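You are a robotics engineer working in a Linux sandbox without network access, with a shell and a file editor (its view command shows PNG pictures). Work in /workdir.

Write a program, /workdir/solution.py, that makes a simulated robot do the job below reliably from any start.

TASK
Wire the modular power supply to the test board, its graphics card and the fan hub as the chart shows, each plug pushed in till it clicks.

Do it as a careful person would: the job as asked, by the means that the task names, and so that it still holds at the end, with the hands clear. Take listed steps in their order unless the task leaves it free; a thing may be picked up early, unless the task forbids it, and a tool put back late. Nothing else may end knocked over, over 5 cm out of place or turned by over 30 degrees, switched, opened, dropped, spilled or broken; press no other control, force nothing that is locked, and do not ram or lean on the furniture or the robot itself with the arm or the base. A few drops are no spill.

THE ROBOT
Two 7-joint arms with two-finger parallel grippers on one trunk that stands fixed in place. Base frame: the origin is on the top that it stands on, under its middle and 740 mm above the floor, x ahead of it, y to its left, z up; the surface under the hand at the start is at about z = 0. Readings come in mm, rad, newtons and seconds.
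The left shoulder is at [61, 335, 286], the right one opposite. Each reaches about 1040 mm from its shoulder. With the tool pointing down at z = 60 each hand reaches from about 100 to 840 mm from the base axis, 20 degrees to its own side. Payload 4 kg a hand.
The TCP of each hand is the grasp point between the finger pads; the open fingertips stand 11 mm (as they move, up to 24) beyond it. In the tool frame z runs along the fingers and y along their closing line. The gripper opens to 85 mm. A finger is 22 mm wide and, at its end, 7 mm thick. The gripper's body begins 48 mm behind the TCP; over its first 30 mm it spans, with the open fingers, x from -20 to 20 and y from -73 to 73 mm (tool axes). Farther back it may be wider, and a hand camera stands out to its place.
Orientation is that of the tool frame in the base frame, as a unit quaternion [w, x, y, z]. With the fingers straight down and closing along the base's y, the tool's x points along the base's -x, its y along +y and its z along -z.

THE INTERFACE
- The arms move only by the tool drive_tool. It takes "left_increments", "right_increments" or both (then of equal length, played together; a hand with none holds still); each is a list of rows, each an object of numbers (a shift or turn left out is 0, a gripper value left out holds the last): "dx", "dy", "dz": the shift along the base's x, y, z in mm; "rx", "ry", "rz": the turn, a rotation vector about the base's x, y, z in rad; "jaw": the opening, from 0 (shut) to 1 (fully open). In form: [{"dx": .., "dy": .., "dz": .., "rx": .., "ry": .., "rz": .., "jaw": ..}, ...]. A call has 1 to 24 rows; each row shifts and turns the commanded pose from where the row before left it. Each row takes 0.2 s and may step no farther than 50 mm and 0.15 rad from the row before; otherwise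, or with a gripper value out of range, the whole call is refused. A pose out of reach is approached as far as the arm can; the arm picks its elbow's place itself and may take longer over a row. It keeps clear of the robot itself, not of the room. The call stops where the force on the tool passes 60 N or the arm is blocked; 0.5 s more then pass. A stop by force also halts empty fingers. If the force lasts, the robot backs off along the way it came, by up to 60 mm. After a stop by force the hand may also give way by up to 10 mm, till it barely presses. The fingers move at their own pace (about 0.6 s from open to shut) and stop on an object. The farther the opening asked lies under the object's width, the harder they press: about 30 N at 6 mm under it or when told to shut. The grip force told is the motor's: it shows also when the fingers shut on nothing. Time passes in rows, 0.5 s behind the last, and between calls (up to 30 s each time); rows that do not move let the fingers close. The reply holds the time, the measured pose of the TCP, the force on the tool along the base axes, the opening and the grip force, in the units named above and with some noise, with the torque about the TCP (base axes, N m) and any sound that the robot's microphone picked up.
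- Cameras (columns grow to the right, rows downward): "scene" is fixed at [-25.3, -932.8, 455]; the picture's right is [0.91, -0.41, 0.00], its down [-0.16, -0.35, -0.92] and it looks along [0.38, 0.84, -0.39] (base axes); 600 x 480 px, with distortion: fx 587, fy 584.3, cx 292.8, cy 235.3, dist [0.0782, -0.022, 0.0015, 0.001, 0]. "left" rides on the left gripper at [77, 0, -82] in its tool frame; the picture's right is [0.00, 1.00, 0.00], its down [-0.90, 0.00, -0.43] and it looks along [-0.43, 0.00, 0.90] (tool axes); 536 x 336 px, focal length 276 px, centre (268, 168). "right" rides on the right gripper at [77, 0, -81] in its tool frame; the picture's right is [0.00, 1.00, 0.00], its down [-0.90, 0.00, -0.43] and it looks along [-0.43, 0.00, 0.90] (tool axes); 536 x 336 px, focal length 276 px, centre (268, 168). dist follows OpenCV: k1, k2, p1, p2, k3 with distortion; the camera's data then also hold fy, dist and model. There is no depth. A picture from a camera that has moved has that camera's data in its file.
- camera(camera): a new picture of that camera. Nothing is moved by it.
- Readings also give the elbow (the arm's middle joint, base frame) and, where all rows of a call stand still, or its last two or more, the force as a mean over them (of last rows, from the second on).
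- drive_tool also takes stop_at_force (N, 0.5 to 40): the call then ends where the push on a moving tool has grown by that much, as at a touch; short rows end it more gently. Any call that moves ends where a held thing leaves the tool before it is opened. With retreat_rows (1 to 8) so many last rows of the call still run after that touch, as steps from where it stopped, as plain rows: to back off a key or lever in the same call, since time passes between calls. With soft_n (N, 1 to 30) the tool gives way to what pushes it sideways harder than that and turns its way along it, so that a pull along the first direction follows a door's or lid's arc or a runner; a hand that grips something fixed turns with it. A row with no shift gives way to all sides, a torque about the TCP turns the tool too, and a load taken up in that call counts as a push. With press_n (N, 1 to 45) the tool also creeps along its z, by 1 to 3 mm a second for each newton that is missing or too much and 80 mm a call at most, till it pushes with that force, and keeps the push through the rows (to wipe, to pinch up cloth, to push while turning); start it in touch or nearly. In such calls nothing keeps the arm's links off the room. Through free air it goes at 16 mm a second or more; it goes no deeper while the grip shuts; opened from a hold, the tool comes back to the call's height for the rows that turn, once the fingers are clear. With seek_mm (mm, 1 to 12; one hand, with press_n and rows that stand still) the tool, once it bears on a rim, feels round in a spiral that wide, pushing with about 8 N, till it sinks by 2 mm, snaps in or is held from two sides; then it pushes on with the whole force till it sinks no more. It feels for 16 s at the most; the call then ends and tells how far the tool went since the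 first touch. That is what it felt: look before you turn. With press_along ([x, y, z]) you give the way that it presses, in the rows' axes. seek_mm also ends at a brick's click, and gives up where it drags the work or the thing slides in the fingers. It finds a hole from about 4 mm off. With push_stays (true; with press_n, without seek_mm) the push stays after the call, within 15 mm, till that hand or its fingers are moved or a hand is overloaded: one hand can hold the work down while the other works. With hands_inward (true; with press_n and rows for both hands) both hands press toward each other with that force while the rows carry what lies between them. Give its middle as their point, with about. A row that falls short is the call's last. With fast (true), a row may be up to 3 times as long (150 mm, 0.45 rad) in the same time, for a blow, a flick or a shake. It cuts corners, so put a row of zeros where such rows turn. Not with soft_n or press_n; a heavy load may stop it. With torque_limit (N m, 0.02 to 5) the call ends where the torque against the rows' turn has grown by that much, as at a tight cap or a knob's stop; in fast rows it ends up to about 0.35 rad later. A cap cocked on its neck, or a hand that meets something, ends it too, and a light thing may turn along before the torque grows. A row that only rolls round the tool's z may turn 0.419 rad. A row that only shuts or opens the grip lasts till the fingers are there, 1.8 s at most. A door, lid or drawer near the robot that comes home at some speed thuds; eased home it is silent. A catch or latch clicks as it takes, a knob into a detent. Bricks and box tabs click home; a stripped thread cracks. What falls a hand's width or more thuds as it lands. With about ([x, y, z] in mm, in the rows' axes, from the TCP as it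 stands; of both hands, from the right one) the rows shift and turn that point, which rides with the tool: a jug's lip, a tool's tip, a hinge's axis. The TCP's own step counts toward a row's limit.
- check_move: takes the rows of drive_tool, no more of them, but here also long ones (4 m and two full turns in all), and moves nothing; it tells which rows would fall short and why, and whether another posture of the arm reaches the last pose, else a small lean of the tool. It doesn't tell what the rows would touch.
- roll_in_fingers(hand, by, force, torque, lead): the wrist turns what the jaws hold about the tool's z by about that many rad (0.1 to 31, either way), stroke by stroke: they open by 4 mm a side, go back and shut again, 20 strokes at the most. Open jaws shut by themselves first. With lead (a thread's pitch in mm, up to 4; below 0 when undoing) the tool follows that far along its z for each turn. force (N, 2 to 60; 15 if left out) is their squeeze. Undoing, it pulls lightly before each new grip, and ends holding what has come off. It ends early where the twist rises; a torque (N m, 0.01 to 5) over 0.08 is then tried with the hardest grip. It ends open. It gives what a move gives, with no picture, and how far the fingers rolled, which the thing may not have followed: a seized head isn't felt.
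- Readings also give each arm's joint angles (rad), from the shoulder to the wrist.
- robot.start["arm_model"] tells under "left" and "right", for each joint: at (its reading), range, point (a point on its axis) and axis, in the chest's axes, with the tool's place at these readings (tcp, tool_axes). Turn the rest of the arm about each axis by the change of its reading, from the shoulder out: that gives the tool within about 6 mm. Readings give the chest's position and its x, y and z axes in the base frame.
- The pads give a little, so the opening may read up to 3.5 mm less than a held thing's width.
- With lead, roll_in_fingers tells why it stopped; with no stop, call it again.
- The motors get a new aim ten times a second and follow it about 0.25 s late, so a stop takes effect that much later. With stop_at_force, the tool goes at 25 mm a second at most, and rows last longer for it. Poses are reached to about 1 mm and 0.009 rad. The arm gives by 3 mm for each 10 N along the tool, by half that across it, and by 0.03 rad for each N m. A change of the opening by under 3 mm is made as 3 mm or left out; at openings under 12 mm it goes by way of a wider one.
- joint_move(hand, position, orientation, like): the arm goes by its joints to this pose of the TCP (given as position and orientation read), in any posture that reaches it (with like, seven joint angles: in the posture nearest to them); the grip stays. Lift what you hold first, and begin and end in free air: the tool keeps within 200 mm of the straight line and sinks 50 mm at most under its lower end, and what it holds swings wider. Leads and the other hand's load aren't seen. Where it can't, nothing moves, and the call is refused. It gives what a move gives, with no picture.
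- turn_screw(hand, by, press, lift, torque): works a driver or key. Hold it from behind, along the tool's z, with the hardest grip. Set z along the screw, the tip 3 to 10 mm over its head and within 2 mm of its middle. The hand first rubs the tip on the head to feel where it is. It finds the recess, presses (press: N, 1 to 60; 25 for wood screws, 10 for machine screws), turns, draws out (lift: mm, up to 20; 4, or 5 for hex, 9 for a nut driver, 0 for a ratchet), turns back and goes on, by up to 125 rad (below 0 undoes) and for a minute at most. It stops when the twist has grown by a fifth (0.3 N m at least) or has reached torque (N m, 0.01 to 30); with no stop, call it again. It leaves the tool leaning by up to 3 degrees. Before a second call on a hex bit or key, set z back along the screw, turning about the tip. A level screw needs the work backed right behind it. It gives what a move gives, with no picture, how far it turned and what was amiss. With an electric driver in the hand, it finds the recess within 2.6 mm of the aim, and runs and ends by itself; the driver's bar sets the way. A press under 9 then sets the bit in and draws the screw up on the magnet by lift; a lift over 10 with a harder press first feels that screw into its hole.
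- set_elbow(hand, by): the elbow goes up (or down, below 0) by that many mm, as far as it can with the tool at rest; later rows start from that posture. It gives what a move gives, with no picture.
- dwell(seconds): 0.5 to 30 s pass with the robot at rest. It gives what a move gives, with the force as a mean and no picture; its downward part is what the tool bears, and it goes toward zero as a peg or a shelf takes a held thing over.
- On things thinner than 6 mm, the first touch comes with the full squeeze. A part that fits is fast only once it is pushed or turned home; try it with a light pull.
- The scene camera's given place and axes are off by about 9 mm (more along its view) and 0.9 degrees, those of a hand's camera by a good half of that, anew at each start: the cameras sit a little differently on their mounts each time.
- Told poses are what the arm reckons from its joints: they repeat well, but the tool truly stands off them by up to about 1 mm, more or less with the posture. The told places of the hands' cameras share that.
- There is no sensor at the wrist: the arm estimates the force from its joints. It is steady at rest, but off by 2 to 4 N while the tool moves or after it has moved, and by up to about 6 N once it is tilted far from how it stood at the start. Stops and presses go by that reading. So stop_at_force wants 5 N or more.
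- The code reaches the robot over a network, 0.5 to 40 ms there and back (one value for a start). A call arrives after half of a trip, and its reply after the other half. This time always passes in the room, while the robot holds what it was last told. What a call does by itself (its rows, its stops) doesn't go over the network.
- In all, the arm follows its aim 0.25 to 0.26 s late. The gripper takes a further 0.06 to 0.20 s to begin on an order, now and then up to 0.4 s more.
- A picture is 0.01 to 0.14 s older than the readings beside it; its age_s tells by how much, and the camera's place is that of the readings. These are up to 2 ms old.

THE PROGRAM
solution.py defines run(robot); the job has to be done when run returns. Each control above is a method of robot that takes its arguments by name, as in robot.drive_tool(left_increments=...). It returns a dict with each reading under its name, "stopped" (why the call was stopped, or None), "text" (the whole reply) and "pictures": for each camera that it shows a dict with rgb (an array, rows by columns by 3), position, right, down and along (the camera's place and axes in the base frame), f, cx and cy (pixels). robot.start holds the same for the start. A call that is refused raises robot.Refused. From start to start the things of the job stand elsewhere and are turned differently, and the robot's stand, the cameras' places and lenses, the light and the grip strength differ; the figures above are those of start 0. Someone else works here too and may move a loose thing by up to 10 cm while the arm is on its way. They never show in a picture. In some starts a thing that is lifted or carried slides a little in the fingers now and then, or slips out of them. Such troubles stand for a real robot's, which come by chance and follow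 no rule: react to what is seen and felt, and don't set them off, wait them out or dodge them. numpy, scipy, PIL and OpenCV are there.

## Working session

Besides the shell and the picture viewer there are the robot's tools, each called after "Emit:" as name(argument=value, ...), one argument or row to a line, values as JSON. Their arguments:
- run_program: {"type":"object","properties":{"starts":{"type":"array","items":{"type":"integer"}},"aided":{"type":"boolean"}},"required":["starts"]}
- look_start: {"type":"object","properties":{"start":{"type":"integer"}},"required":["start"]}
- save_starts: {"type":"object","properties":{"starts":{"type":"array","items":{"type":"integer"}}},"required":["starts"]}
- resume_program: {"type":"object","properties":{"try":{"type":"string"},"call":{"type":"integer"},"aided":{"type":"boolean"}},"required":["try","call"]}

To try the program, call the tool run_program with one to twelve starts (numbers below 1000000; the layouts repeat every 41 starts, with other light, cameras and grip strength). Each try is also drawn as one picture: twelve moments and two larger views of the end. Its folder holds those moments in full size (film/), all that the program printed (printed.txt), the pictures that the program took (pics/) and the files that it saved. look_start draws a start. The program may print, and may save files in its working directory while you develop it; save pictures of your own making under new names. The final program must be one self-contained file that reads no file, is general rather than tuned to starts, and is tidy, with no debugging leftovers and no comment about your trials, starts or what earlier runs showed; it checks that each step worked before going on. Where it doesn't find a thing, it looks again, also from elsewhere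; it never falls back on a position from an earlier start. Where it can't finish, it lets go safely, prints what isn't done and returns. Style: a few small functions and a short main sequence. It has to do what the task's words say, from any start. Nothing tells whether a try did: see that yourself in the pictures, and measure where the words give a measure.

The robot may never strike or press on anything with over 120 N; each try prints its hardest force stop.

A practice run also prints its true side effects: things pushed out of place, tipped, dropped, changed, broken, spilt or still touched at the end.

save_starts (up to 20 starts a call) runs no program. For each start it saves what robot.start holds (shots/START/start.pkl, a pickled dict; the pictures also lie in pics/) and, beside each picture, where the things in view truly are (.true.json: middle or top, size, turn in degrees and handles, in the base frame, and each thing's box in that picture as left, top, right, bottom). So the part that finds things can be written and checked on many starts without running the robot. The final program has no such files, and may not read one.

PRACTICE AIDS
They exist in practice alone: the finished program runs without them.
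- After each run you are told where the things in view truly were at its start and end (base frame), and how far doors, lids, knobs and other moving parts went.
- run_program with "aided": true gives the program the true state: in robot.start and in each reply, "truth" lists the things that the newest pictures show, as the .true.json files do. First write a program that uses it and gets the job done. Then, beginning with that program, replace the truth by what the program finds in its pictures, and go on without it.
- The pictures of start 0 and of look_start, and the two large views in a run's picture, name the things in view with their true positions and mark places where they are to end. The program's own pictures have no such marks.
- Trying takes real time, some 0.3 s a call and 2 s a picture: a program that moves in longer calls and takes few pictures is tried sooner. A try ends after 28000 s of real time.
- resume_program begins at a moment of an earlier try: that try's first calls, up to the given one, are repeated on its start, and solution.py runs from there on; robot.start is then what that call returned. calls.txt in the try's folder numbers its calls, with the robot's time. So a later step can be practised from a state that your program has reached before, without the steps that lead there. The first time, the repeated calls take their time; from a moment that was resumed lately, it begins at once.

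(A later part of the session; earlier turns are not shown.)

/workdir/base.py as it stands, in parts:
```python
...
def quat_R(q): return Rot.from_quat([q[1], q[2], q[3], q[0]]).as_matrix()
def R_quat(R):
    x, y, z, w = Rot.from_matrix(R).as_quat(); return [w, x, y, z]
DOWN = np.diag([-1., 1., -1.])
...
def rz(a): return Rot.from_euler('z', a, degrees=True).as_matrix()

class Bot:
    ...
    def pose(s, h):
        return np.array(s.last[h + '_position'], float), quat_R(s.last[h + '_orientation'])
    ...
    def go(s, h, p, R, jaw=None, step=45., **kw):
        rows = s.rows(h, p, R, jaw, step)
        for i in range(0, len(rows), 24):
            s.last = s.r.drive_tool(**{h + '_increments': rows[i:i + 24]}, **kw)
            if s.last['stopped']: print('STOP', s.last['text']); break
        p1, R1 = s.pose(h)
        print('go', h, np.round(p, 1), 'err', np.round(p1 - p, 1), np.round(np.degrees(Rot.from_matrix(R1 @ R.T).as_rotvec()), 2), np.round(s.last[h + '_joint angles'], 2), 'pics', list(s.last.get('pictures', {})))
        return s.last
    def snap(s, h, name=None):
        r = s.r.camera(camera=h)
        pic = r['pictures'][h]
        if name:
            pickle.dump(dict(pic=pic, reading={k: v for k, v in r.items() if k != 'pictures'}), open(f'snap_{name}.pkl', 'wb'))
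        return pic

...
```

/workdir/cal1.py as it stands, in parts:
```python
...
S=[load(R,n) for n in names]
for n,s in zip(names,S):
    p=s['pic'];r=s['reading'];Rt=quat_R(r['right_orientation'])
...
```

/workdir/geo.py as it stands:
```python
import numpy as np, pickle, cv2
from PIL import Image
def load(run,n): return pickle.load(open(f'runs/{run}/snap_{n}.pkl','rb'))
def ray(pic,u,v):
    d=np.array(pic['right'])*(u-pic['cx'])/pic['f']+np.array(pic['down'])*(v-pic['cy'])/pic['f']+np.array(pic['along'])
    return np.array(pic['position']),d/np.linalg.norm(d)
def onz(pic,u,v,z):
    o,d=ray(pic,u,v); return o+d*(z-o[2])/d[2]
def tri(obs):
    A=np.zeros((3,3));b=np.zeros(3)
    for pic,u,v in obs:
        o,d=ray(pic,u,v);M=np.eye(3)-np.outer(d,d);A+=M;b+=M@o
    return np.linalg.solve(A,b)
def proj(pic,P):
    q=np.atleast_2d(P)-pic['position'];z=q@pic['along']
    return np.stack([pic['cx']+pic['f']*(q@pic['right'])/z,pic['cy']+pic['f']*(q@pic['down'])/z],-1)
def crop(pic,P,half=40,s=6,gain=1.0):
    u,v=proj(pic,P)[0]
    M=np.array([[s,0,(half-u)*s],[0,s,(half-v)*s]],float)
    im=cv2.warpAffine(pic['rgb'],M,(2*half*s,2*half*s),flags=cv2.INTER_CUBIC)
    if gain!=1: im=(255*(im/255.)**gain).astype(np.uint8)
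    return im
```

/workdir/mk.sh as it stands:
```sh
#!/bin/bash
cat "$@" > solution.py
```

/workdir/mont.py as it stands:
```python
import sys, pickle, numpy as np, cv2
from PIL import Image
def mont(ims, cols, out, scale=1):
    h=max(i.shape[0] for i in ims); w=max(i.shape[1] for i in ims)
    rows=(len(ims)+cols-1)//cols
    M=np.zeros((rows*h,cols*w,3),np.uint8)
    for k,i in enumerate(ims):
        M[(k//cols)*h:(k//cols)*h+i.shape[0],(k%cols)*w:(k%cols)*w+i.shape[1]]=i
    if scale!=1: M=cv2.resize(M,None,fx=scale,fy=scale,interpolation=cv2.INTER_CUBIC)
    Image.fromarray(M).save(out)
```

View /workdir/v/a.png

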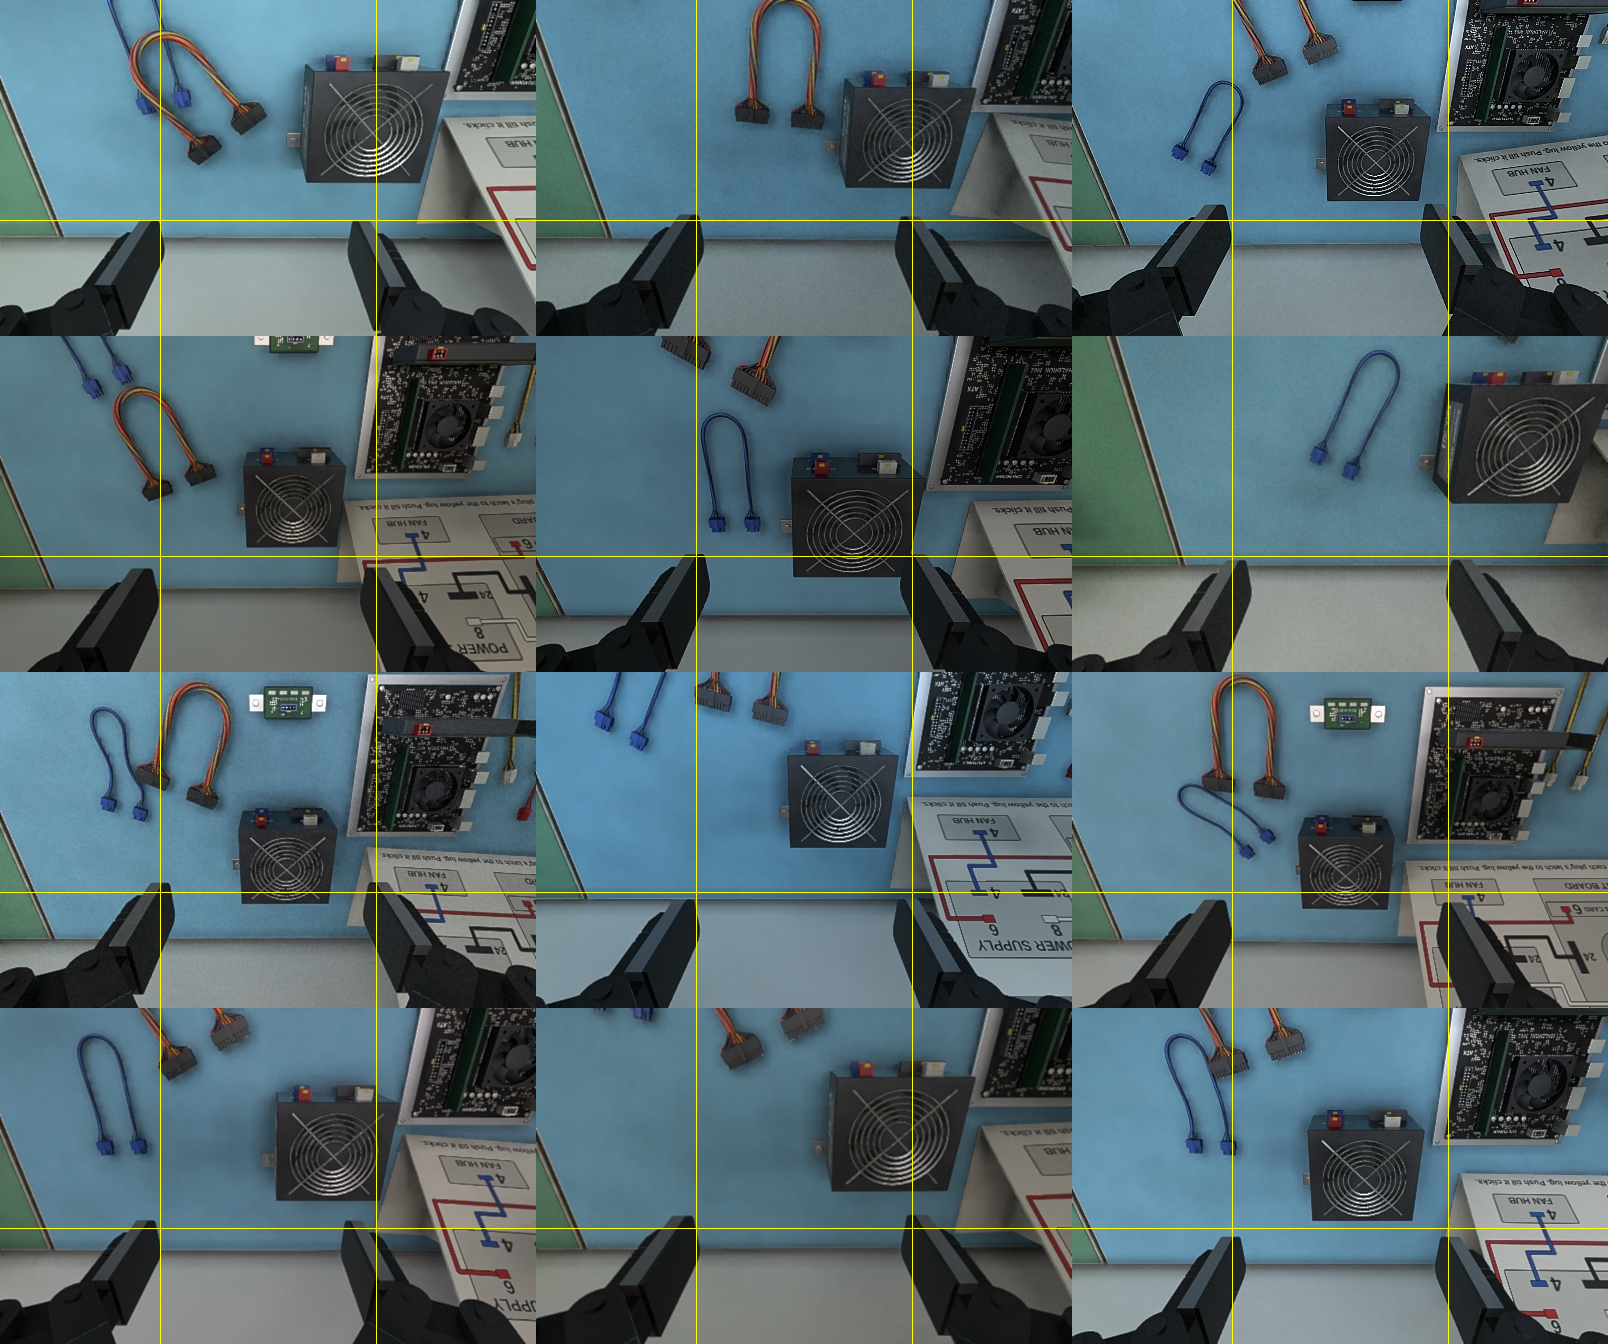

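```bash
cd /workdir; python3 - <<'E'
from geo import *
s=load('005_start10','hub0'); print(s['reading'], {k:v for k,v in s['pic'].items() if k!='rgb'})
E
python3 - <<'E'
s=open('/workdir/cal1.py').read()
a=s.index('for n,s in zip');b=s.index('sift=')
open('/workdir/cal1.py','w').write(s[:a]+s[b:])
E
python3 cal1.py
```

```text
{'stopped': None, 'text': 'taken', 'taken': ''} {'position': array([ 233.5, -144.7,  153.1]), 'right': array([-0.0033,  1.    , -0.0059]), 'down': array([0.9038, 0.0055, 0.4279]), 'along': array([ 0.428 , -0.004 , -0.9038]), 'f': 276.3, 'cx': 268.0, 'cy': 168.0, 'age_s': 0.132}
5060 2177
[-0.03  6.47  2.88 -0.3   0.95 -0.39] 0.37849075925000525 2.284916876070277
[-0.07  6.53  3.37 -0.24  0.97 -0.38 -0.21] 0.3650385981964991 2.284916876070277
hub1 hub0 24 0.06 0.05
hub2 hub0 43 0.25 0.13
hub2 hub1 18 0.24 0.04
hub3 hub0 17 0.78 0.09
hub3 hub1 22 -0.11 0.04
psu0 hub1 19 1.47 2.27
psu2 psu0 18 1.9 0.31
psu3 psu2 19 -0.19 0.24
b24_0 psu3 52 0.82 0.34
b24_1 psu3 48 0.63 0.4
b24_1 b24_0 157 0.17 0.14
b24_2 psu2 18 -0.46 0.3
b24_2 psu3 56 -0.11 0.45
b24_2 b24_0 57 0.98 0.41
b24_2 b24_1 63 1.01 0.18
gpu0 psu3 26 0.91 0.31
gpu0 b24_0 74 0.53 0.26
gpu0 b24_1 77 0.33 0.17
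gpu0 b24_2 43 0.97 0.23
gpu2 psu2 24 0.28 0.15
gpu2 psu3 23 -0.7 0.21
gpu2 b24_0 50 -0.04 0.17
gpu2 b24_1 54 0.16 0.14
gpu2 b24_2 44 -0.69 0.28
gpu2 gpu0 59 0.67 0.26
b8_0 psu0 19 -0.28 0.19
b8_0 b24_0 26 -1.99 0.16
b8_0 gpu2 32 -0.27 0.26
b8_1 psu0 25 -0.24 0.1
b8_1 gpu1 21 0.07 0.19
b8_1 gpu2 34 0.37 0.21
b8_1 b8_0 223 -0.11 0.11
b8_2 psu0 23 0.37 0.23
b8_2 b24_0 26 -1.2 0.38
b8_2 gpu1 23 -1.15 0.34
b8_2 gpu2 25 -0.22 0.2
b8_2 b8_0 168 -0.11 0.13
b8_2 b8_1 191 0.01 0.15
```

```bash
cd /workdir; cat >> geo.py <<'E'
from scipy.spatial.transform import Rotation as Rot
def corrected(pic,x):
    C=np.stack([pic[k] for k in ['right','down','along']],1)
    q=dict(pic);q['position']=pic['position']+C@x[:3];C=C@Rot.from_rotvec(x[3:6]/100).as_matrix()
    q['right'],q['down'],q['along']=C.T
    return q
def ortho(pic,O,ex,ey,hw,hh,s=10,gain=0.7,grid=5):
    X,Y=np.meshgrid((np.arange(2*hw*s)+.5)/s-hw,(np.arange(2*hh*s)+.5)/s-hh)
    P=np.array(O,float)+X[...,None]*np.array(ex)+Y[...,None]*np.array(ey)
    uv=proj(pic,P.reshape(-1,3)).reshape(*X.shape,2).astype(np.float32)
    im=cv2.remap(pic['rgb'],uv[...,0],uv[...,1],cv2.INTER_CUBIC)
    im=(255*(im/255.)**gain).astype(np.uint8)
    if grid:
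        for x in range(-(hw//grid)*grid,hw+1,grid):
            for y in range(-(hh//grid)*grid,hh+1,grid):
                cv2.circle(im,(int((x+hw)*s),int((y+hh)*s)),2 if (x or y) else 4,(255,0,255),-1)
    return im
E
python3 - <<'E'
from geo import *
from mont import mont
R='005_start10';x=np.load('cal10r.npy')
P={n:load(R,n)['pic'] for n in ['hub0','hub1','hub2','hub3','psu0','psu2','psu3','b24_0','b24_1','b24_2','gpu0','gpu1','gpu2','b8_0','b8_1','b8_2']}
def c(n,C,half,s,px,py):
    u,v=proj(P[n],C)[0]; return (corrected(P[n],x),u-half+px/s,v-half+py/s)
def show(name,obs):
    X=tri(obs); print(name,X.round(1),[ (proj(p,X)[0]-[u,v]).round(1) for p,u,v in obs])
H=[270,-145,27]
show('hub',[c('hub0',H,50,4,205,205),c('hub1',H,50,4,207,207),c('hub2',H,50,4,130,167),c('hub3',H,50,4,124,128)])
G=[305,15,95]
show('gpu',[c('gpu0',G,50,4,157,84),c('gpu1',G,50,4,157,225),c('gpu2',G,50,4,212,226)])
B=[455,115,30]
show('b8',[c('b8_0',B,50,4,198,204),c('b8_1',B,50,4,198,204),c('b8_2',B,50,4,146,174)])
B=[392,-8,25]
show('b24',[c('b24_0',B,80,3,256,222),c('b24_1',B,80,3,205,221),c('b24_2',B,80,3,200,241)])
B=[425,-148,45]
show('lug blue',[c('psu0',B,120,2,123,203),c('psu2',B,120,2,128,222)])
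show('lug red',[c('psu0',B,120,2,112,303),c('psu2',B,120,2,109,290),c('psu3',B,120,2,97,236)])
show('lug 24',[c('psu0',B,120,2,361,208),c('psu2',B,120,2,364,223)])
show('lug 8',[c('psu0',B,120,2,370,305),c('psu2',B,120,2,385,289),c('psu3',B,120,2,395,236)])
r4=corrected(load('004_start10','r4')['pic'],x)
ims=[ortho(p,[423,-142,43],[0,-1,0],[0,0,-1],80,45,10) for p in [r4,corrected(P['psu0'],x)]]
mont(ims,1,'v/a.png')
E
```

```text
hub [ 278.2 -143.4   26.6] [array([-0.3, -0.2]), array([-0.5,  0.2]), array([1.8, 2.6]), array([ 0.7, -2.1])]
gpu [302.4  11.2 117.4] [array([0.5, 0.7]), array([0.1, 0.9]), array([ 1.3, -0.7])]
b8 [462.6 116.   32.2] [array([0. , 0.1]), array([-0.1, -0. ]), array([ 0., -0.])]
b24 [397.6  -3.7  33.1] [array([-0.2,  1.3]), array([-0.3, -0.2]), array([1.6, 0.4])]
lug blue [ 433.2 -183.5   35.4] [array([1.2, 0. ]), array([-1.1, -0.1])]
lug red [ 432.3 -183.3   71.3] [array([1.2, 0.4]), array([-1.2, -0.8]), array([-0.1,  0.4])]
lug 24 [ 432.3 -107.1   36.9] [array([1.2, 0.1]), array([-1.2,  0. ])]
lug 8 [ 431.9 -107.3   71.3] [array([1.1, 0.5]), array([-0.9, -0.6]), array([-0.3,  0.3])]
```

View /workdir/v/a.png

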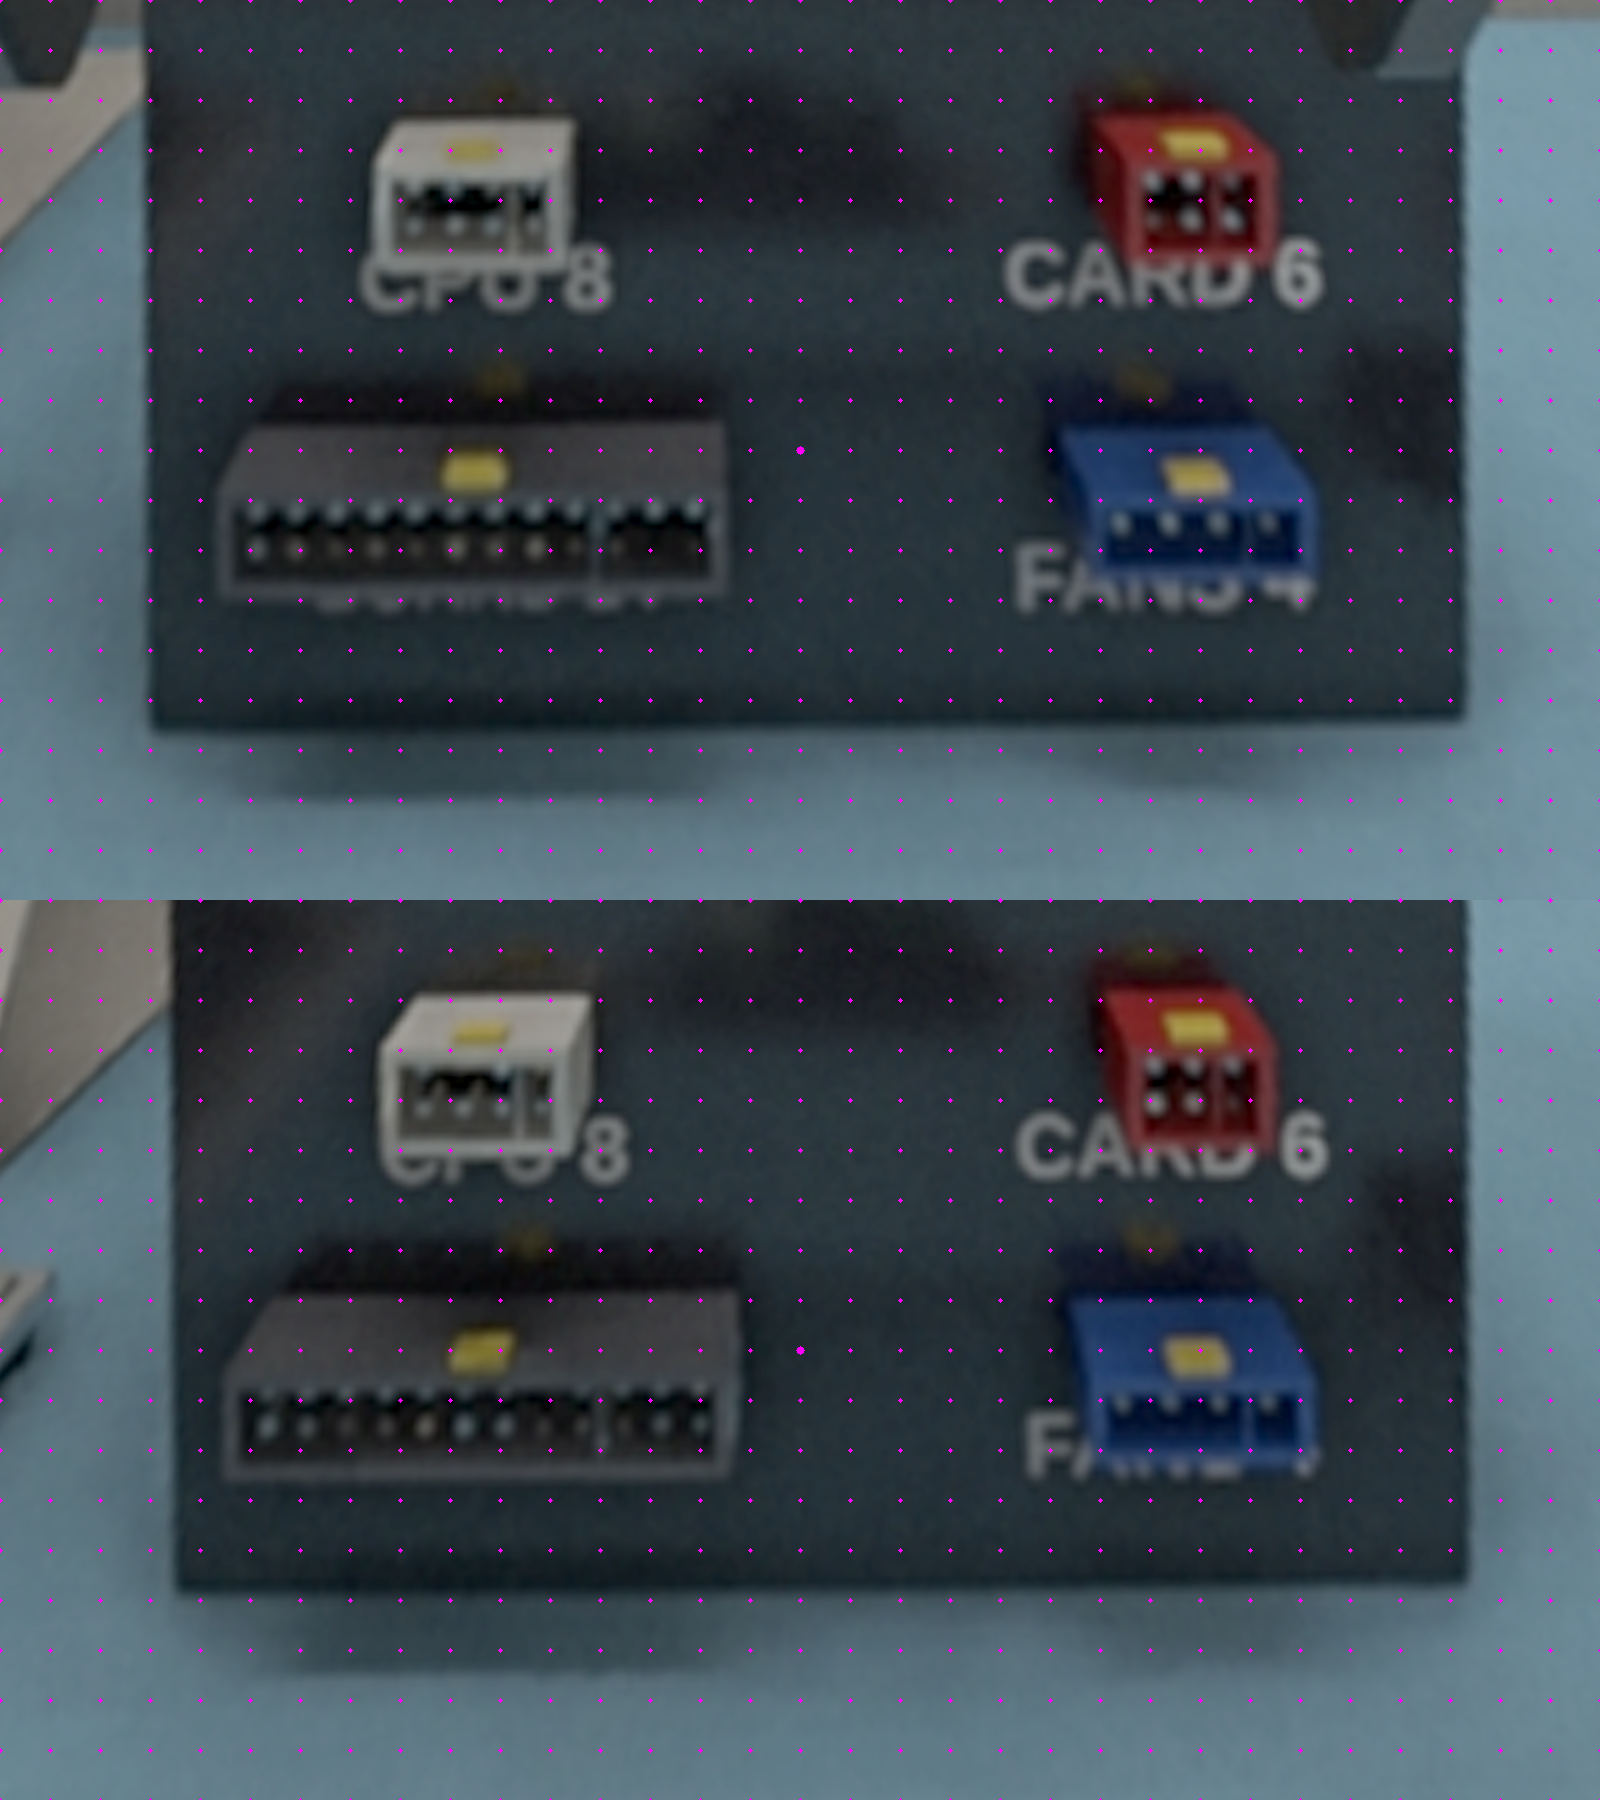

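```bash
cd /workdir; cat >> base.py <<'E'

class Kin:
    def __init__(s, start, h):
        m = start['arm_model'][h]
        s.at = np.array(m['at']); s.lim = np.array(m['range'])
        C = np.array(start['chest axes']).T; c = np.array(start['chest position'])
        s.pt = np.array(m['point']) @ C.T + c; s.ax = np.array(m['axis']) @ C.T
        s.ax /= np.linalg.norm(s.ax, axis=1)[:, None]
        s.p0 = np.array(start[h + '_position']); s.R0 = quat_R(start[h + '_orientation'])
    def fk(s, q):
        R = np.eye(3); t = np.zeros(3); pts = []; axs = []
        for Ri, p, a in zip(Rot.from_rotvec(s.ax * (q - s.at)[:, None]).as_matrix(), s.pt, s.ax):
            pts.append(R @ p + t); axs.append(R @ a)
            t = t + R @ (p - Ri @ p); R = R @ Ri
        return R @ s.p0 + t, R @ s.R0, np.array(pts), np.array(axs)
    def cost(s, q, pts):
        x = (q - s.lim.mean(1)) / (np.diff(s.lim)[:, 0] / 2)
        return (x ** 8).sum() - pts[3, 2] / 300
    def ik(s, p, R, q, iters=60):
        q = np.array(q, float)
        for i in range(iters):
            p1, R1, pts, axs = s.fk(q)
            e = np.r_[(p - p1) / 300, Rot.from_matrix(R @ R1.T).as_rotvec()]
            J = np.vstack([np.cross(axs, p1 - pts).T / 300, axs.T])
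            Ji = J.T @ np.linalg.inv(J @ J.T + 1e-4 * np.eye(6))
            half = np.diff(s.lim)[:, 0] / 2
            x = (q - s.lim.mean(1)) / half
            g = 8 * x ** 7 / half; g[:3] -= np.cross(axs[:3], pts[3] - pts[:3])[:, 2] / 300
            dq = Ji @ e - (0.1 if i < iters - 8 else 0) * (g - Ji @ (J @ g))
            q = np.clip(q + dq / max(1, np.abs(dq).max() / 0.3), s.lim[:, 0], s.lim[:, 1])
        return q, np.linalg.norm(e), s.cost(q, pts)
    def best(s, p, R, q0):
        rng = np.random.default_rng(0); out = []
        for k in range(10):
            seed = np.array(q0) if k == 0 else np.array([rng.uniform(-1, 1), 0.6, 0, 1.6, *rng.uniform(-1, 1, 3) * [1.5, 1.5, 2.5]])
            q, e, c = s.ik(np.array(p, float), R, seed)
            if e < 0.003: out.append((c + 0.1 * np.abs(q - q0).sum(), list(q)))
        return np.array(min(out)[1]) if out else None

def jump(b, h, p, R):
    k = Kin(b.r.start if not hasattr(b, 'st') else b.st, h); q = k.best(p, R, np.array(b.last[h + '_joint angles']))
    b.last = b.r.joint_move(hand=h, position=[float(x) for x in p], orientation=[float(x) for x in R_quat(R)], like=[float(x) for x in q])
    print('jump', h, np.round(p), 'want', q.round(2), 'got', np.round(b.last[h + '_joint angles'], 2), 'err', (b.pose(h)[0] - p).round(1), b.last['stopped'], b.last['t'])

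def brief(r, h):
    print('   t', r['t'], r[h + '_position'], 'F', r[h + '_contact_force'], 'T', r[h + '_ft_torque'], 'w', r[h + '_width'], 'g', r[h + '_gripper_force'], 'stop', r['stopped'],
          {k: v for k, v in r.items() if not k.startswith(('left', 'right', 'chest')) and k not in ('t', 'stopped', 'text', 'pictures', 'truth')})
def drive(b, h, rows, **kw):
    b.last = b.r.drive_tool(**{h + '_increments': rows}, **kw); brief(b.last, h); return b.last
def tip(width): return 11 + 13 / 14 * (np.sqrt(57.15 ** 2 - (width / 2 - 4.8) ** 2) - 43)
def plugs(b, cam, name):
    r = b.r.camera(camera=cam)
    T = [t for t in r['truth'] if name in t['name'] and 'plug' in t['name']] if isinstance(r['truth'], list) else r['truth']
    print('TRUTH', T); return T
E
cat > exp1.py <<'E'

def grasp_R(F, theta, front):
    a, w, u = F.T; t = np.radians(theta)
    z = np.sin(t) * a - np.cos(t) * u; x = (np.cos(t) * a + np.sin(t) * u) * (1 if front else -1)
    return np.stack([x, np.cross(z, x), z], 1)

def run(robot):
    b = Bot(robot); h = 'right'
    print(robot.start.get('truth'))
    jump(b, 'left', [350, 350, 300], DOWN)
    for wd in (85, 52, 19):
        b.go(h, [450, -420, 30], DOWN, jaw=wd / 85)
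        drive(b, h, [{'dz': -5}] * 8, stop_at_force=6)
        drive(b, h, [{}] * 3)
        print(wd, tip(wd))
    F = rz(24); O = np.array([379, -256, 5]) + 9 * F[:, 0]
    R = grasp_R(F, 10, False)
    p = O + F @ [-12, 0, -2] - R[:, 2] * tip(52)
    b.go(h, p + [0, 0, 60], R, jaw=66 / 85)
    b.go(h, p, R); b.snap(h, 'pre')
    drive(b, h, [{'jaw': 0}])
    drive(b, h, [{}] * 2); b.snap(h, 'held')
    pt, Rt = b.pose(h)
    rel_R = F.T @ Rt; rel_p = F.T @ (pt - O)
    b.go(h, p + [0, 0, 30], R); brief(b.last, h); b.snap(h, 'lift'); plugs(b, h, 'black')
    S = np.array([429, -107, 30.]); G = np.eye(3)
    b.go(h, S + G @ (rel_p + [-40, 0, 0]), G @ rel_R); brief(b.last, h); b.snap(h, 'near'); plugs(b, h, 'black')
    b.go(h, S + G @ (rel_p + [-13, 0, 0]), G @ rel_R); brief(b.last, h); b.snap(h, 'near2'); plugs(b, h, 'black')
    drive(b, h, [{}] * 3)
    r = drive(b, h, [{}] * 3, press_n=30, press_along=[1, 0, 0], seek_mm=4); print(r['text'])
    drive(b, h, [{}] * 3); b.snap(h, 'in'); plugs(b, h, 'black')
    drive(b, h, [{'jaw': 66 / 85}])
    b.go(h, b.pose(h)[0] + [-20, 0, 100], b.pose(h)[1]); b.snap(h, 'after'); plugs(b, h, 'black')
E
./mk.sh base.py exp1.py
```

```text
(no output)
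```

Emit:
run_program(
  starts=[10],
  aided=true,
)

```text
start 10: the program ran to its end; ended at 50 s after 34 calls; force stops 0; side effects: none; picture: runs/006_start10/film.png
truly, at the start (base frame, mm): twenty-four-pin power lead middle [310.0, -333.0, 6.0]; black twenty-four-pin plug middle [379.0, -256.0, 7.0], turned -66.0 degrees; black twenty-four-pin plug middle [414.0, -334.0, 7.0], turned -66.0 degrees; eight-pin power lead middle [243.0, 220.0, 4.0]; white eight-pin plug middle [350.0, 267.0, 7.0], turned -79.0 degrees; white eight-pin plug middle [360.0, 216.0, 7.0], turned -79.0 degrees; six-pin power lead middle [218.0, 382.0, 4.0]; red six-pin plug middle [327.0, 375.0, 7.0], turned -107.0 degrees; red six-pin plug middle [313.0, 327.0, 7.0], turned -107.0 degrees; four-pin power lead middle [268.0, -455.0, 3.0]; blue four-pin plug middle [363.0, -448.0, 7.0], turned -102.0 degrees; blue four-pin plug middle [352.0, -501.0, 7.0], turned -102.0 degrees; wiring chart middle [605.0, 217.0, 133.0], turned -88.0 degrees
truly, at the end (base frame, mm): twenty-four-pin power lead middle [331.0, -189.0, 18.0]; black twenty-four-pin plug middle [414.0, -107.0, 32.0], turned -90.0 degrees; black twenty-four-pin plug middle [417.0, -298.0, 7.0], turned -124.0 degrees; eight-pin power lead middle [243.0, 220.0, 4.0]; white eight-pin plug middle [350.0, 267.0, 7.0], turned -79.0 degrees; white eight-pin plug middle [360.0, 216.0, 7.0], turned -79.0 degrees; six-pin power lead middle [218.0, 382.0, 4.0]; red six-pin plug middle [327.0, 375.0, 7.0], turned -107.0 degrees; red six-pin plug middle [313.0, 327.0, 7.0], turned -107.0 degrees; four-pin power lead middle [268.0, -455.0, 3.0]; wiring chart middle [605.0, 217.0, 133.0], turned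 -88.0 degrees
 arm so far': '53 N'}
   t 45.9 [410.2, -106.7, 51.1] F [-9.8, -2.4, -1.5] T [0.14, 0.41, -0.07] w 52.4 g 40.6 stop None {'the right tool went since the first touch': [5.0, -0.5, 0.8], 'the left upper arm leant on something, up to 20 N': '', 'hardest press of base, trunk or arm so far': '53 N'}
t: 45.9
left_position: [350.0, 347.3, 300.9]
left_orientation: [0.002, 0.005, 1.0, 0.006]
left_contact_force: [0.3, -0.7, -0.4]
left_mean force: [0.35, -0.69, -0.28]
left_ft_torque: [-0.02, -0.19, -0.09]
left_width: 85.3
left_gripper_force: 0.1
left_joint angles: [-1.302, 0.534, -1.826, 1.88, 0.534, 1.435, 2.508]
left_elbow: [102.8, 535.0, 651.1]
right_position: [410.2, -106.7, 51.1]
right_orientation: [0.076, -0.001, 0.997, 0.011]
right_contact_force: [-9.8, -2.4, -1.5]
right_mean force: [-7.77, 0.19, 0.67]
right_ft_torque: [0.14, 0.41, -0.07]
right_width: 52.4
right_gripper_force: 40.6
right_joint angles: [0.038, 0.78, -0.855, 2.072, 1.155, 0.709, 1.466]
right_elbow: [353.1, -326.2, 588.0]
right joints allow a turn about the tool's z of: [6.283, -1.745]
the right tool went since the first touch: [5.0, -0.5, 0.8]
the left upper arm leant on something, up to 20 N
chest position: [-0.0, -0.1, 285.8]
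chest axes: [[1.0, 0.0, 0.0], [0.0, 1.0, 0.0002], [0.0, -0.0002, 1.0]]
hardest press of base, trunk or arm so far: 53 N
   t 47.0 [410.3, -106.7, 51.2] F [-10.0, -2.3, -1.6] T [0.12, 0.38, -0.1] w 52.4 g 40.2 stop None {'the left upper arm leant on something, up to 16 N': '', 'hardest press of base, trunk or arm so far': '53 N'}
TRUTH [{'name': 'black twenty-four-pin plug', 'centre': [414.0, -107.0, 32.0], 'size': [52.0, 14.0, 37.0], 'yaw': -90.0, 'tilt': 89, 'foot_top_z': [25.0, 39.0]}, {'name': 'black twenty-four-pin plug', 'centre': [417.0, -298.0, 7.0], 'size': [52.0, 14.0, 37.0], 'yaw': -124.0, 'tilt': 90, 'foot_top_z': [0.0, 14.0]}]
   t 48.4 [410.3, -106.7, 51.2] F [0.5, 1.7, 0.5] T [-0.25, 0.11, 0.01] w 66.4 g 0.0 stop None {'the left upper arm leant on something, up to 18 N': '', 'hardest press of base, trunk or arm so far': '53 N'}
go right [ 390.3 -106.7  151.2] err [5.5 1.8 2.4] [-0.58 -0.81  0.06] [-0.09  0.58 -1.08  2.    0.85  0.9   1.69] pics []
TRUTH [{'name': 'black twenty-four-pin plug', 'centre': [414.0, -107.0, 32.0], 'size': [52.0, 14.0, 37.0], 'yaw': -90.0, 'tilt': 89, 'foot_top_z': [25.0, 39.0]}, {'name': 'black twenty-four-pin plug', 'centre': [417.0, -298.0, 7.0], 'size': [52.0, 14.0, 37.0], 'yaw': -124.0, 'tilt': 90, 'foot_top_z': [0.0, 14.0]}]
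```

```bash
cd /workdir; cat $(ls -d runs/* | tail -1)/printed.txt | cut -c1-700
```

```text
[{'name': 'twenty-four-pin power lead', 'centre': [310.0, -333.0, 6.0], 'corners': [[395.0, -343.0, 6.0], [360.0, -264.0, 6.0], [252.0, -330.0, 6.0], [273.0, -379.0, 6.0]], 'top_z': 6.0}, {'name': 'black twenty-four-pin plug', 'centre': [379.0, -256.0, 7.0], 'size': [52.0, 14.0, 37.0], 'yaw': -66.0, 'tilt': 90, 'foot_top_z': [0.0, 14.0]}, {'name': 'black twenty-four-pin plug', 'centre': [414.0, -334.0, 7.0], 'size': [52.0, 14.0, 37.0], 'yaw': -66.0, 'tilt': 90, 'foot_top_z': [0.0, 14.0]}, {'name': 'eight-pin power lead', 'centre': [243.0, 220.0, 4.0], 'corners': [[340.0, 212.0, 5.0], [330.0, 263.0, 5.0], [161.0, 219.0, 4.0], [167.0, 189.0, 4.0]], 'top_z': 5.0}, {'name': 'white eight-pin plug
jump left [350 350 300] want [-1.33  0.52 -1.81  1.88  0.51  1.42  2.54] got [-1.3   0.54 -1.82  1.87  0.53  1.44  2.51] err [ 0.2 -3.5  1.4] None 4.4
go right [ 450 -420   30] err [0.8 0.4 1.2] [ 0.11  0.   -0.23] [-0.85  0.93 -0.98  1.98  1.07  0.87  2.4 ] pics []
   t 9.0 [450.2, -418.8, 11.0] F [-0.6, 0.6, 2.4] T [0.08, -0.05, 0.05] w 85.3 g 0.9 stop stopped in row 6 (right hand): the force on the tool changed by as much as was asked; the commanded pose now lies on the row's line, as far along as the tool got {'the left upper arm leant on something, up to 36 N': '', 'hardest press of base, trunk or arm so far': '53 N', 'stopped in row 6 (right hand)': "the force on the tool changed by as much as was asked; the commanded pose now lies on the row's line, as far along as the tool got"}
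   t 10.8 [450.2, -419.0, 11.0] F [1.3, 0.6, 3.5] T [0.11, -0.06, 0.07] w 85.3 g 0.7 stop None {'the left upper arm leant on something, up to 6 N': '', 'hardest press of base, trunk or arm so far': '53 N'}
85 10.954976692355391
go right [ 450 -420   30] err [-0.9 -0.7 -1.1] [0.11 0.11 0.46] [-0.85  0.94 -0.97  1.99  1.07  0.86  2.4 ] pics []
   t 13.3 [449.4, -420.7, 20.6] F [0.0, 0.2, 2.3] T [0.03, 0.05, -0.02] w 52.4 g 0.1 stop stopped in row 3 (right hand): the force on the tool changed by as much as was asked; the commanded pose now lies on the row's line, as far along as the tool got {'the left upper arm leant on something, up to 9 N': '', 'hardest press of base, trunk or arm so far': '53 N', 'stopped in row 3 (right hand)': "the force on the tool changed by as much as was asked; the commanded pose now lies on the row's line, as far along as the tool got"}
   t 14.4 [449.4, -420.7, 20.6] F [-0.1, 0.7, 1.8] T [0.01, 0.06, -0.03] w 52.1 g 0.0 stop None {'the left upper arm leant on something, up to 10 N': '', 'hardest press of base, trunk or arm so far': '53 N'}
52 20.352967861470216
go right [ 450 -420   30] err [ 0.2 -0.4 -0.3] [-0.23  0.   -0.23] [-0.84  0.93 -0.97  1.99  1.07  0.86  2.39] pics []
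   t 16.7 [450.1, -419.7, 24.2] F [0.0, 1.0, 1.0] T [-0.16, -0.02, 0.04] w 19.2 g 0.1 stop stopped in row 3 (right hand): the force on the tool changed by as much as was asked; the commanded pose now lies on the row's line, as far along as the tool got {'the left upper arm leant on something, up to 9 N': '', 'hardest press of base, trunk or arm so far': '53 N', 'stopped in row 3 (right hand)': "the force on the tool changed by as much as was asked; the commanded pose now lies on the row's line, as far along as the tool got"}
   t 17.8 [450.1, -419.7, 24.2] F [0.1, 1.2, 0.3] T [-0.18, -0.01, 0.06] w 19.2 g 0.0 stop None {'the left upper arm leant on something, up to 8 N': '', 'hardest press of base, trunk or arm so far': '53 N'}
19 23.95952242948679
go right [ 373.  -258.7   83. ] err [-0.1  0.1 -0.4] [-0.1  -0.1  -0.15] [-0.62  0.68 -1.14  2.37  1.24  0.64  2.09] pics []
go right [ 373.  -258.7   23. ] err [ 0.5 -0.8  1.7] [ 0.09 -0.07  0.34] [-0.46  0.8  -0.91  2.42  1.65  0.56  1.75] pics []
   t 22.8 [373.8, -259.3, 24.8] F [0.4, 0.7, 5.5] T [-0.07, 0.0, 0.16] w 52.4 g 40.9 stop None {'the left upper arm leant on something, up to 13 N': '', 'hardest press of base, trunk or arm so far': '53 N'}
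   t 23.7 [374.0, -259.3, 24.8] F [0.9, 0.8, 5.4] T [-0.03, 0.0, 0.16] w 52.4 g 40.9 stop None {'the left upper arm leant on something, up to 11 N': '', 'hardest press of base, trunk or arm so far': '53 N'}
go right [ 373.  -258.7   53. ] err [-0.6  0.3 -0.6] [ 0.06  0.28 -0.24] [-0.54  0.75 -1.03  2.39  1.43  0.6   1.93] pics []
   t 24.6 [372.4, -258.4, 52.4] F [-0.2, 0.9, -1.3] T [0.02, -0.08, -0.06] w 52.4 g 40.7 stop None {'the left upper arm leant on something, up to 16 N': '', 'hardest press of base, trunk or arm so far': '53 N'}
TRUTH [{'name': 'black twenty-four-pin plug', 'centre': [378.0, -256.0, 34.0], 'size': [52.0, 14.0, 37.0], 'yaw': -67.0, 'tilt': 90, 'foot_top_z': [27.0, 41.0]}, {'name': 'black twenty-four-pin plug', 'centre': [414.0, -334.0, 7.0], 'size': [52.0, 14.0, 37.0], 'yaw': -66.0, 'tilt': 90, 'foot_top_z': [0.0, 14.0]}]
go right [ 374.1 -108.    49.8] err [ 0.7 -1.4 -0.6] [-0.31  0.14  0.33] [ 0.11  0.75 -0.85  2.17  1.24  0.7   1.28] pics []
   t 26.0 [374.8, -109.4, 49.2] F [-0.3, -1.8, -0.9] T [-0.03, -0.25, 0.29] w 52.4 g 40.1 stop None {'the left upper arm leant on something, up to 19 N': '', 'hardest press of base, trunk or arm so far': '53 N'}
TRUTH [{'name': 'black twenty-four-pin plug', 'centre': [382.0, -110.0, 31.0], 'size': [52.0, 14.0, 37.0], 'yaw': -90.0, 'tilt': 90, 'foot_top_z': [24.0, 38.0]}, {'name': 'black twenty-four-pin plug', 'centre': [405.0, -300.0, 7.0], 'size': [52.0, 14.0, 37.0], 'yaw': -110.0, 'tilt': 90, 'foot_top_z': [0.0, 14.0]}]
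go right [ 401.1 -108.    49.8] err [-0.4  1.7 -0.4] [ 0.32  0.03 -0.31] [ 0.07  0.77 -0.85  2.11  1.22  0.71  1.36] pics []
   t 27.5 [400.7, -106.3, 49.4] F [1.5, -0.2, -0.5] T [0.0, 0.1, 0.14] w 52.4 g 41.0 stop None {'the left upper arm leant on something, up to 19 N': '', 'hardest press of base, trunk or arm so far': '53 N'}
TRUTH [{'name': 'black twenty-four-pin plug', 'centre': [408.0, -107.0, 32.0], 'size': [52.0, 14.0, 37.0], 'yaw': -91.0, 'tilt': 90, 'foot_top_z': [25.0, 39.0]}, {'name': 'black twenty-four-pin plug', 'centre': [416.0, -301.0, 7.0], 'size': [52.0, 14.0, 37.0], 'yaw': -122.0, 'tilt': 90, 'foot_top_z': [0.0, 14.0]}]
   t 28.6 [400.8, -106.3, 49.6] F [1.5, -0.2, -0.5] T [-0.01, 0.11, 0.14] w 52.4 g 40.8 stop None {'the left upper arm leant on something, up to 9 N': '', 'hardest press of base, trunk or arm so far': '53 N'}
   t 45.9 [410.2, -106.7, 51.1] F [-9.8, -2.4, -1.5] T [0.14, 0.41, -0.07] w 52.4 g 40.6 stop None {'the right tool went since the first touch': [5.0, -0.5, 0.8], 'the left upper arm leant on something, up to 20 N': '', 'hardest press of base, trunk or arm so far': '53 N'}
t: 45.9
left_position: [350.0, 347.3, 300.9]
left_orientation: [0.002, 0.005, 1.0, 0.006]
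left_contact_force: [0.3, -0.7, -0.4]
left_mean force: [0.35, -0.69, -0.28]
left_ft_torque: [-0.02, -0.19, -0.09]
left_width: 85.3
left_gripper_force: 0.1
left_joint angles: [-1.302, 0.534, -1.826, 1.88, 0.534, 1.435, 2.508]
left_elbow: [102.8, 535.0, 651.1]
right_position: [410.2, -106.7, 51.1]
right_orientation: [0.076, -0.001, 0.997, 0.011]
right_contact_force: [-9.8, -2.4, -1.5]
right_mean force: [-7.77, 0.19, 0.67]
right_ft_torque: [0.14, 0.41, -0.07]
right_width: 52.4
right_gripper_force: 40.6
right_joint angles: [0.038, 0.78, -0.855, 2.072, 1.155, 0.709, 1.466]
right_elbow: [353.1, -326.2, 588.0]
right joints allow a turn about the tool's z of: [6.283, -1.745]
the right tool went since the first touch: [5.0, -0.5, 0.8]
the left upper arm leant on something, up to 20 N
chest position: [-0.0, -0.1, 285.8]
chest axes: [[1.0, 0.0, 0.0], [0.0, 1.0, 0.0002], [0.0, -0.0002, 1.0]]
hardest press of base, trunk or arm so far: 53 N
   t 47.0 [410.3, -106.7, 51.2] F [-10.0, -2.3, -1.6] T [0.12, 0.38, -0.1] w 52.4 g 40.2 stop None {'the left upper arm leant on something, up to 16 N': '', 'hardest press of base, trunk or arm so far': '53 N'}
TRUTH [{'name': 'black twenty-four-pin plug', 'centre': [414.0, -107.0, 32.0], 'size': [52.0, 14.0, 37.0], 'yaw': -90.0, 'tilt': 89, 'foot_top_z': [25.0, 39.0]}, {'name': 'black twenty-four-pin plug', 'centre': [417.0, -298.0, 7.0], 'size': [52.0, 14.0, 37.0], 'yaw': -124.0, 'tilt': 90, 'foot_top_z': [0.0, 14.0]}]
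   t 48.4 [410.3, -106.7, 51.2] F [0.5, 1.7, 0.5] T [-0.25, 0.11, 0.01] w 66.4 g 0.0 stop None {'the left upper arm leant on something, up to 18 N': '', 'hardest press of base, trunk or arm so far': '53 N'}
go right [ 390.3 -106.7  151.2] err [5.5 1.8 2.4] [-0.58 -0.81  0.06] [-0.09  0.58 -1.08  2.    0.85  0.9   1.69] pics []
TRUTH [{'name': 'black twenty-four-pin plug', 'centre': [414.0, -107.0, 32.0], 'size': [52.0, 14.0, 37.0], 'yaw': -90.0, 'tilt': 89, 'foot_top_z': [25.0, 39.0]}, {'name': 'black twenty-four-pin plug', 'centre': [417.0, -298.0, 7.0], 'size': [52.0, 14.0, 37.0], 'yaw': -124.0, 'tilt': 90, 'foot_top_z': [0.0, 14.0]}]
```

View /workdir/runs/006_start10/film.png

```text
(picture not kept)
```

```bash
cd /workdir; python3 -c "
from mont import *
from geo import *
ims=[load('006_start10',n)['pic']['rgb'] for n in ['pre','held','lift','near','in','after']]
mont(ims,2,'v/a.png',1.6)
"
```

```text
(no output)
```

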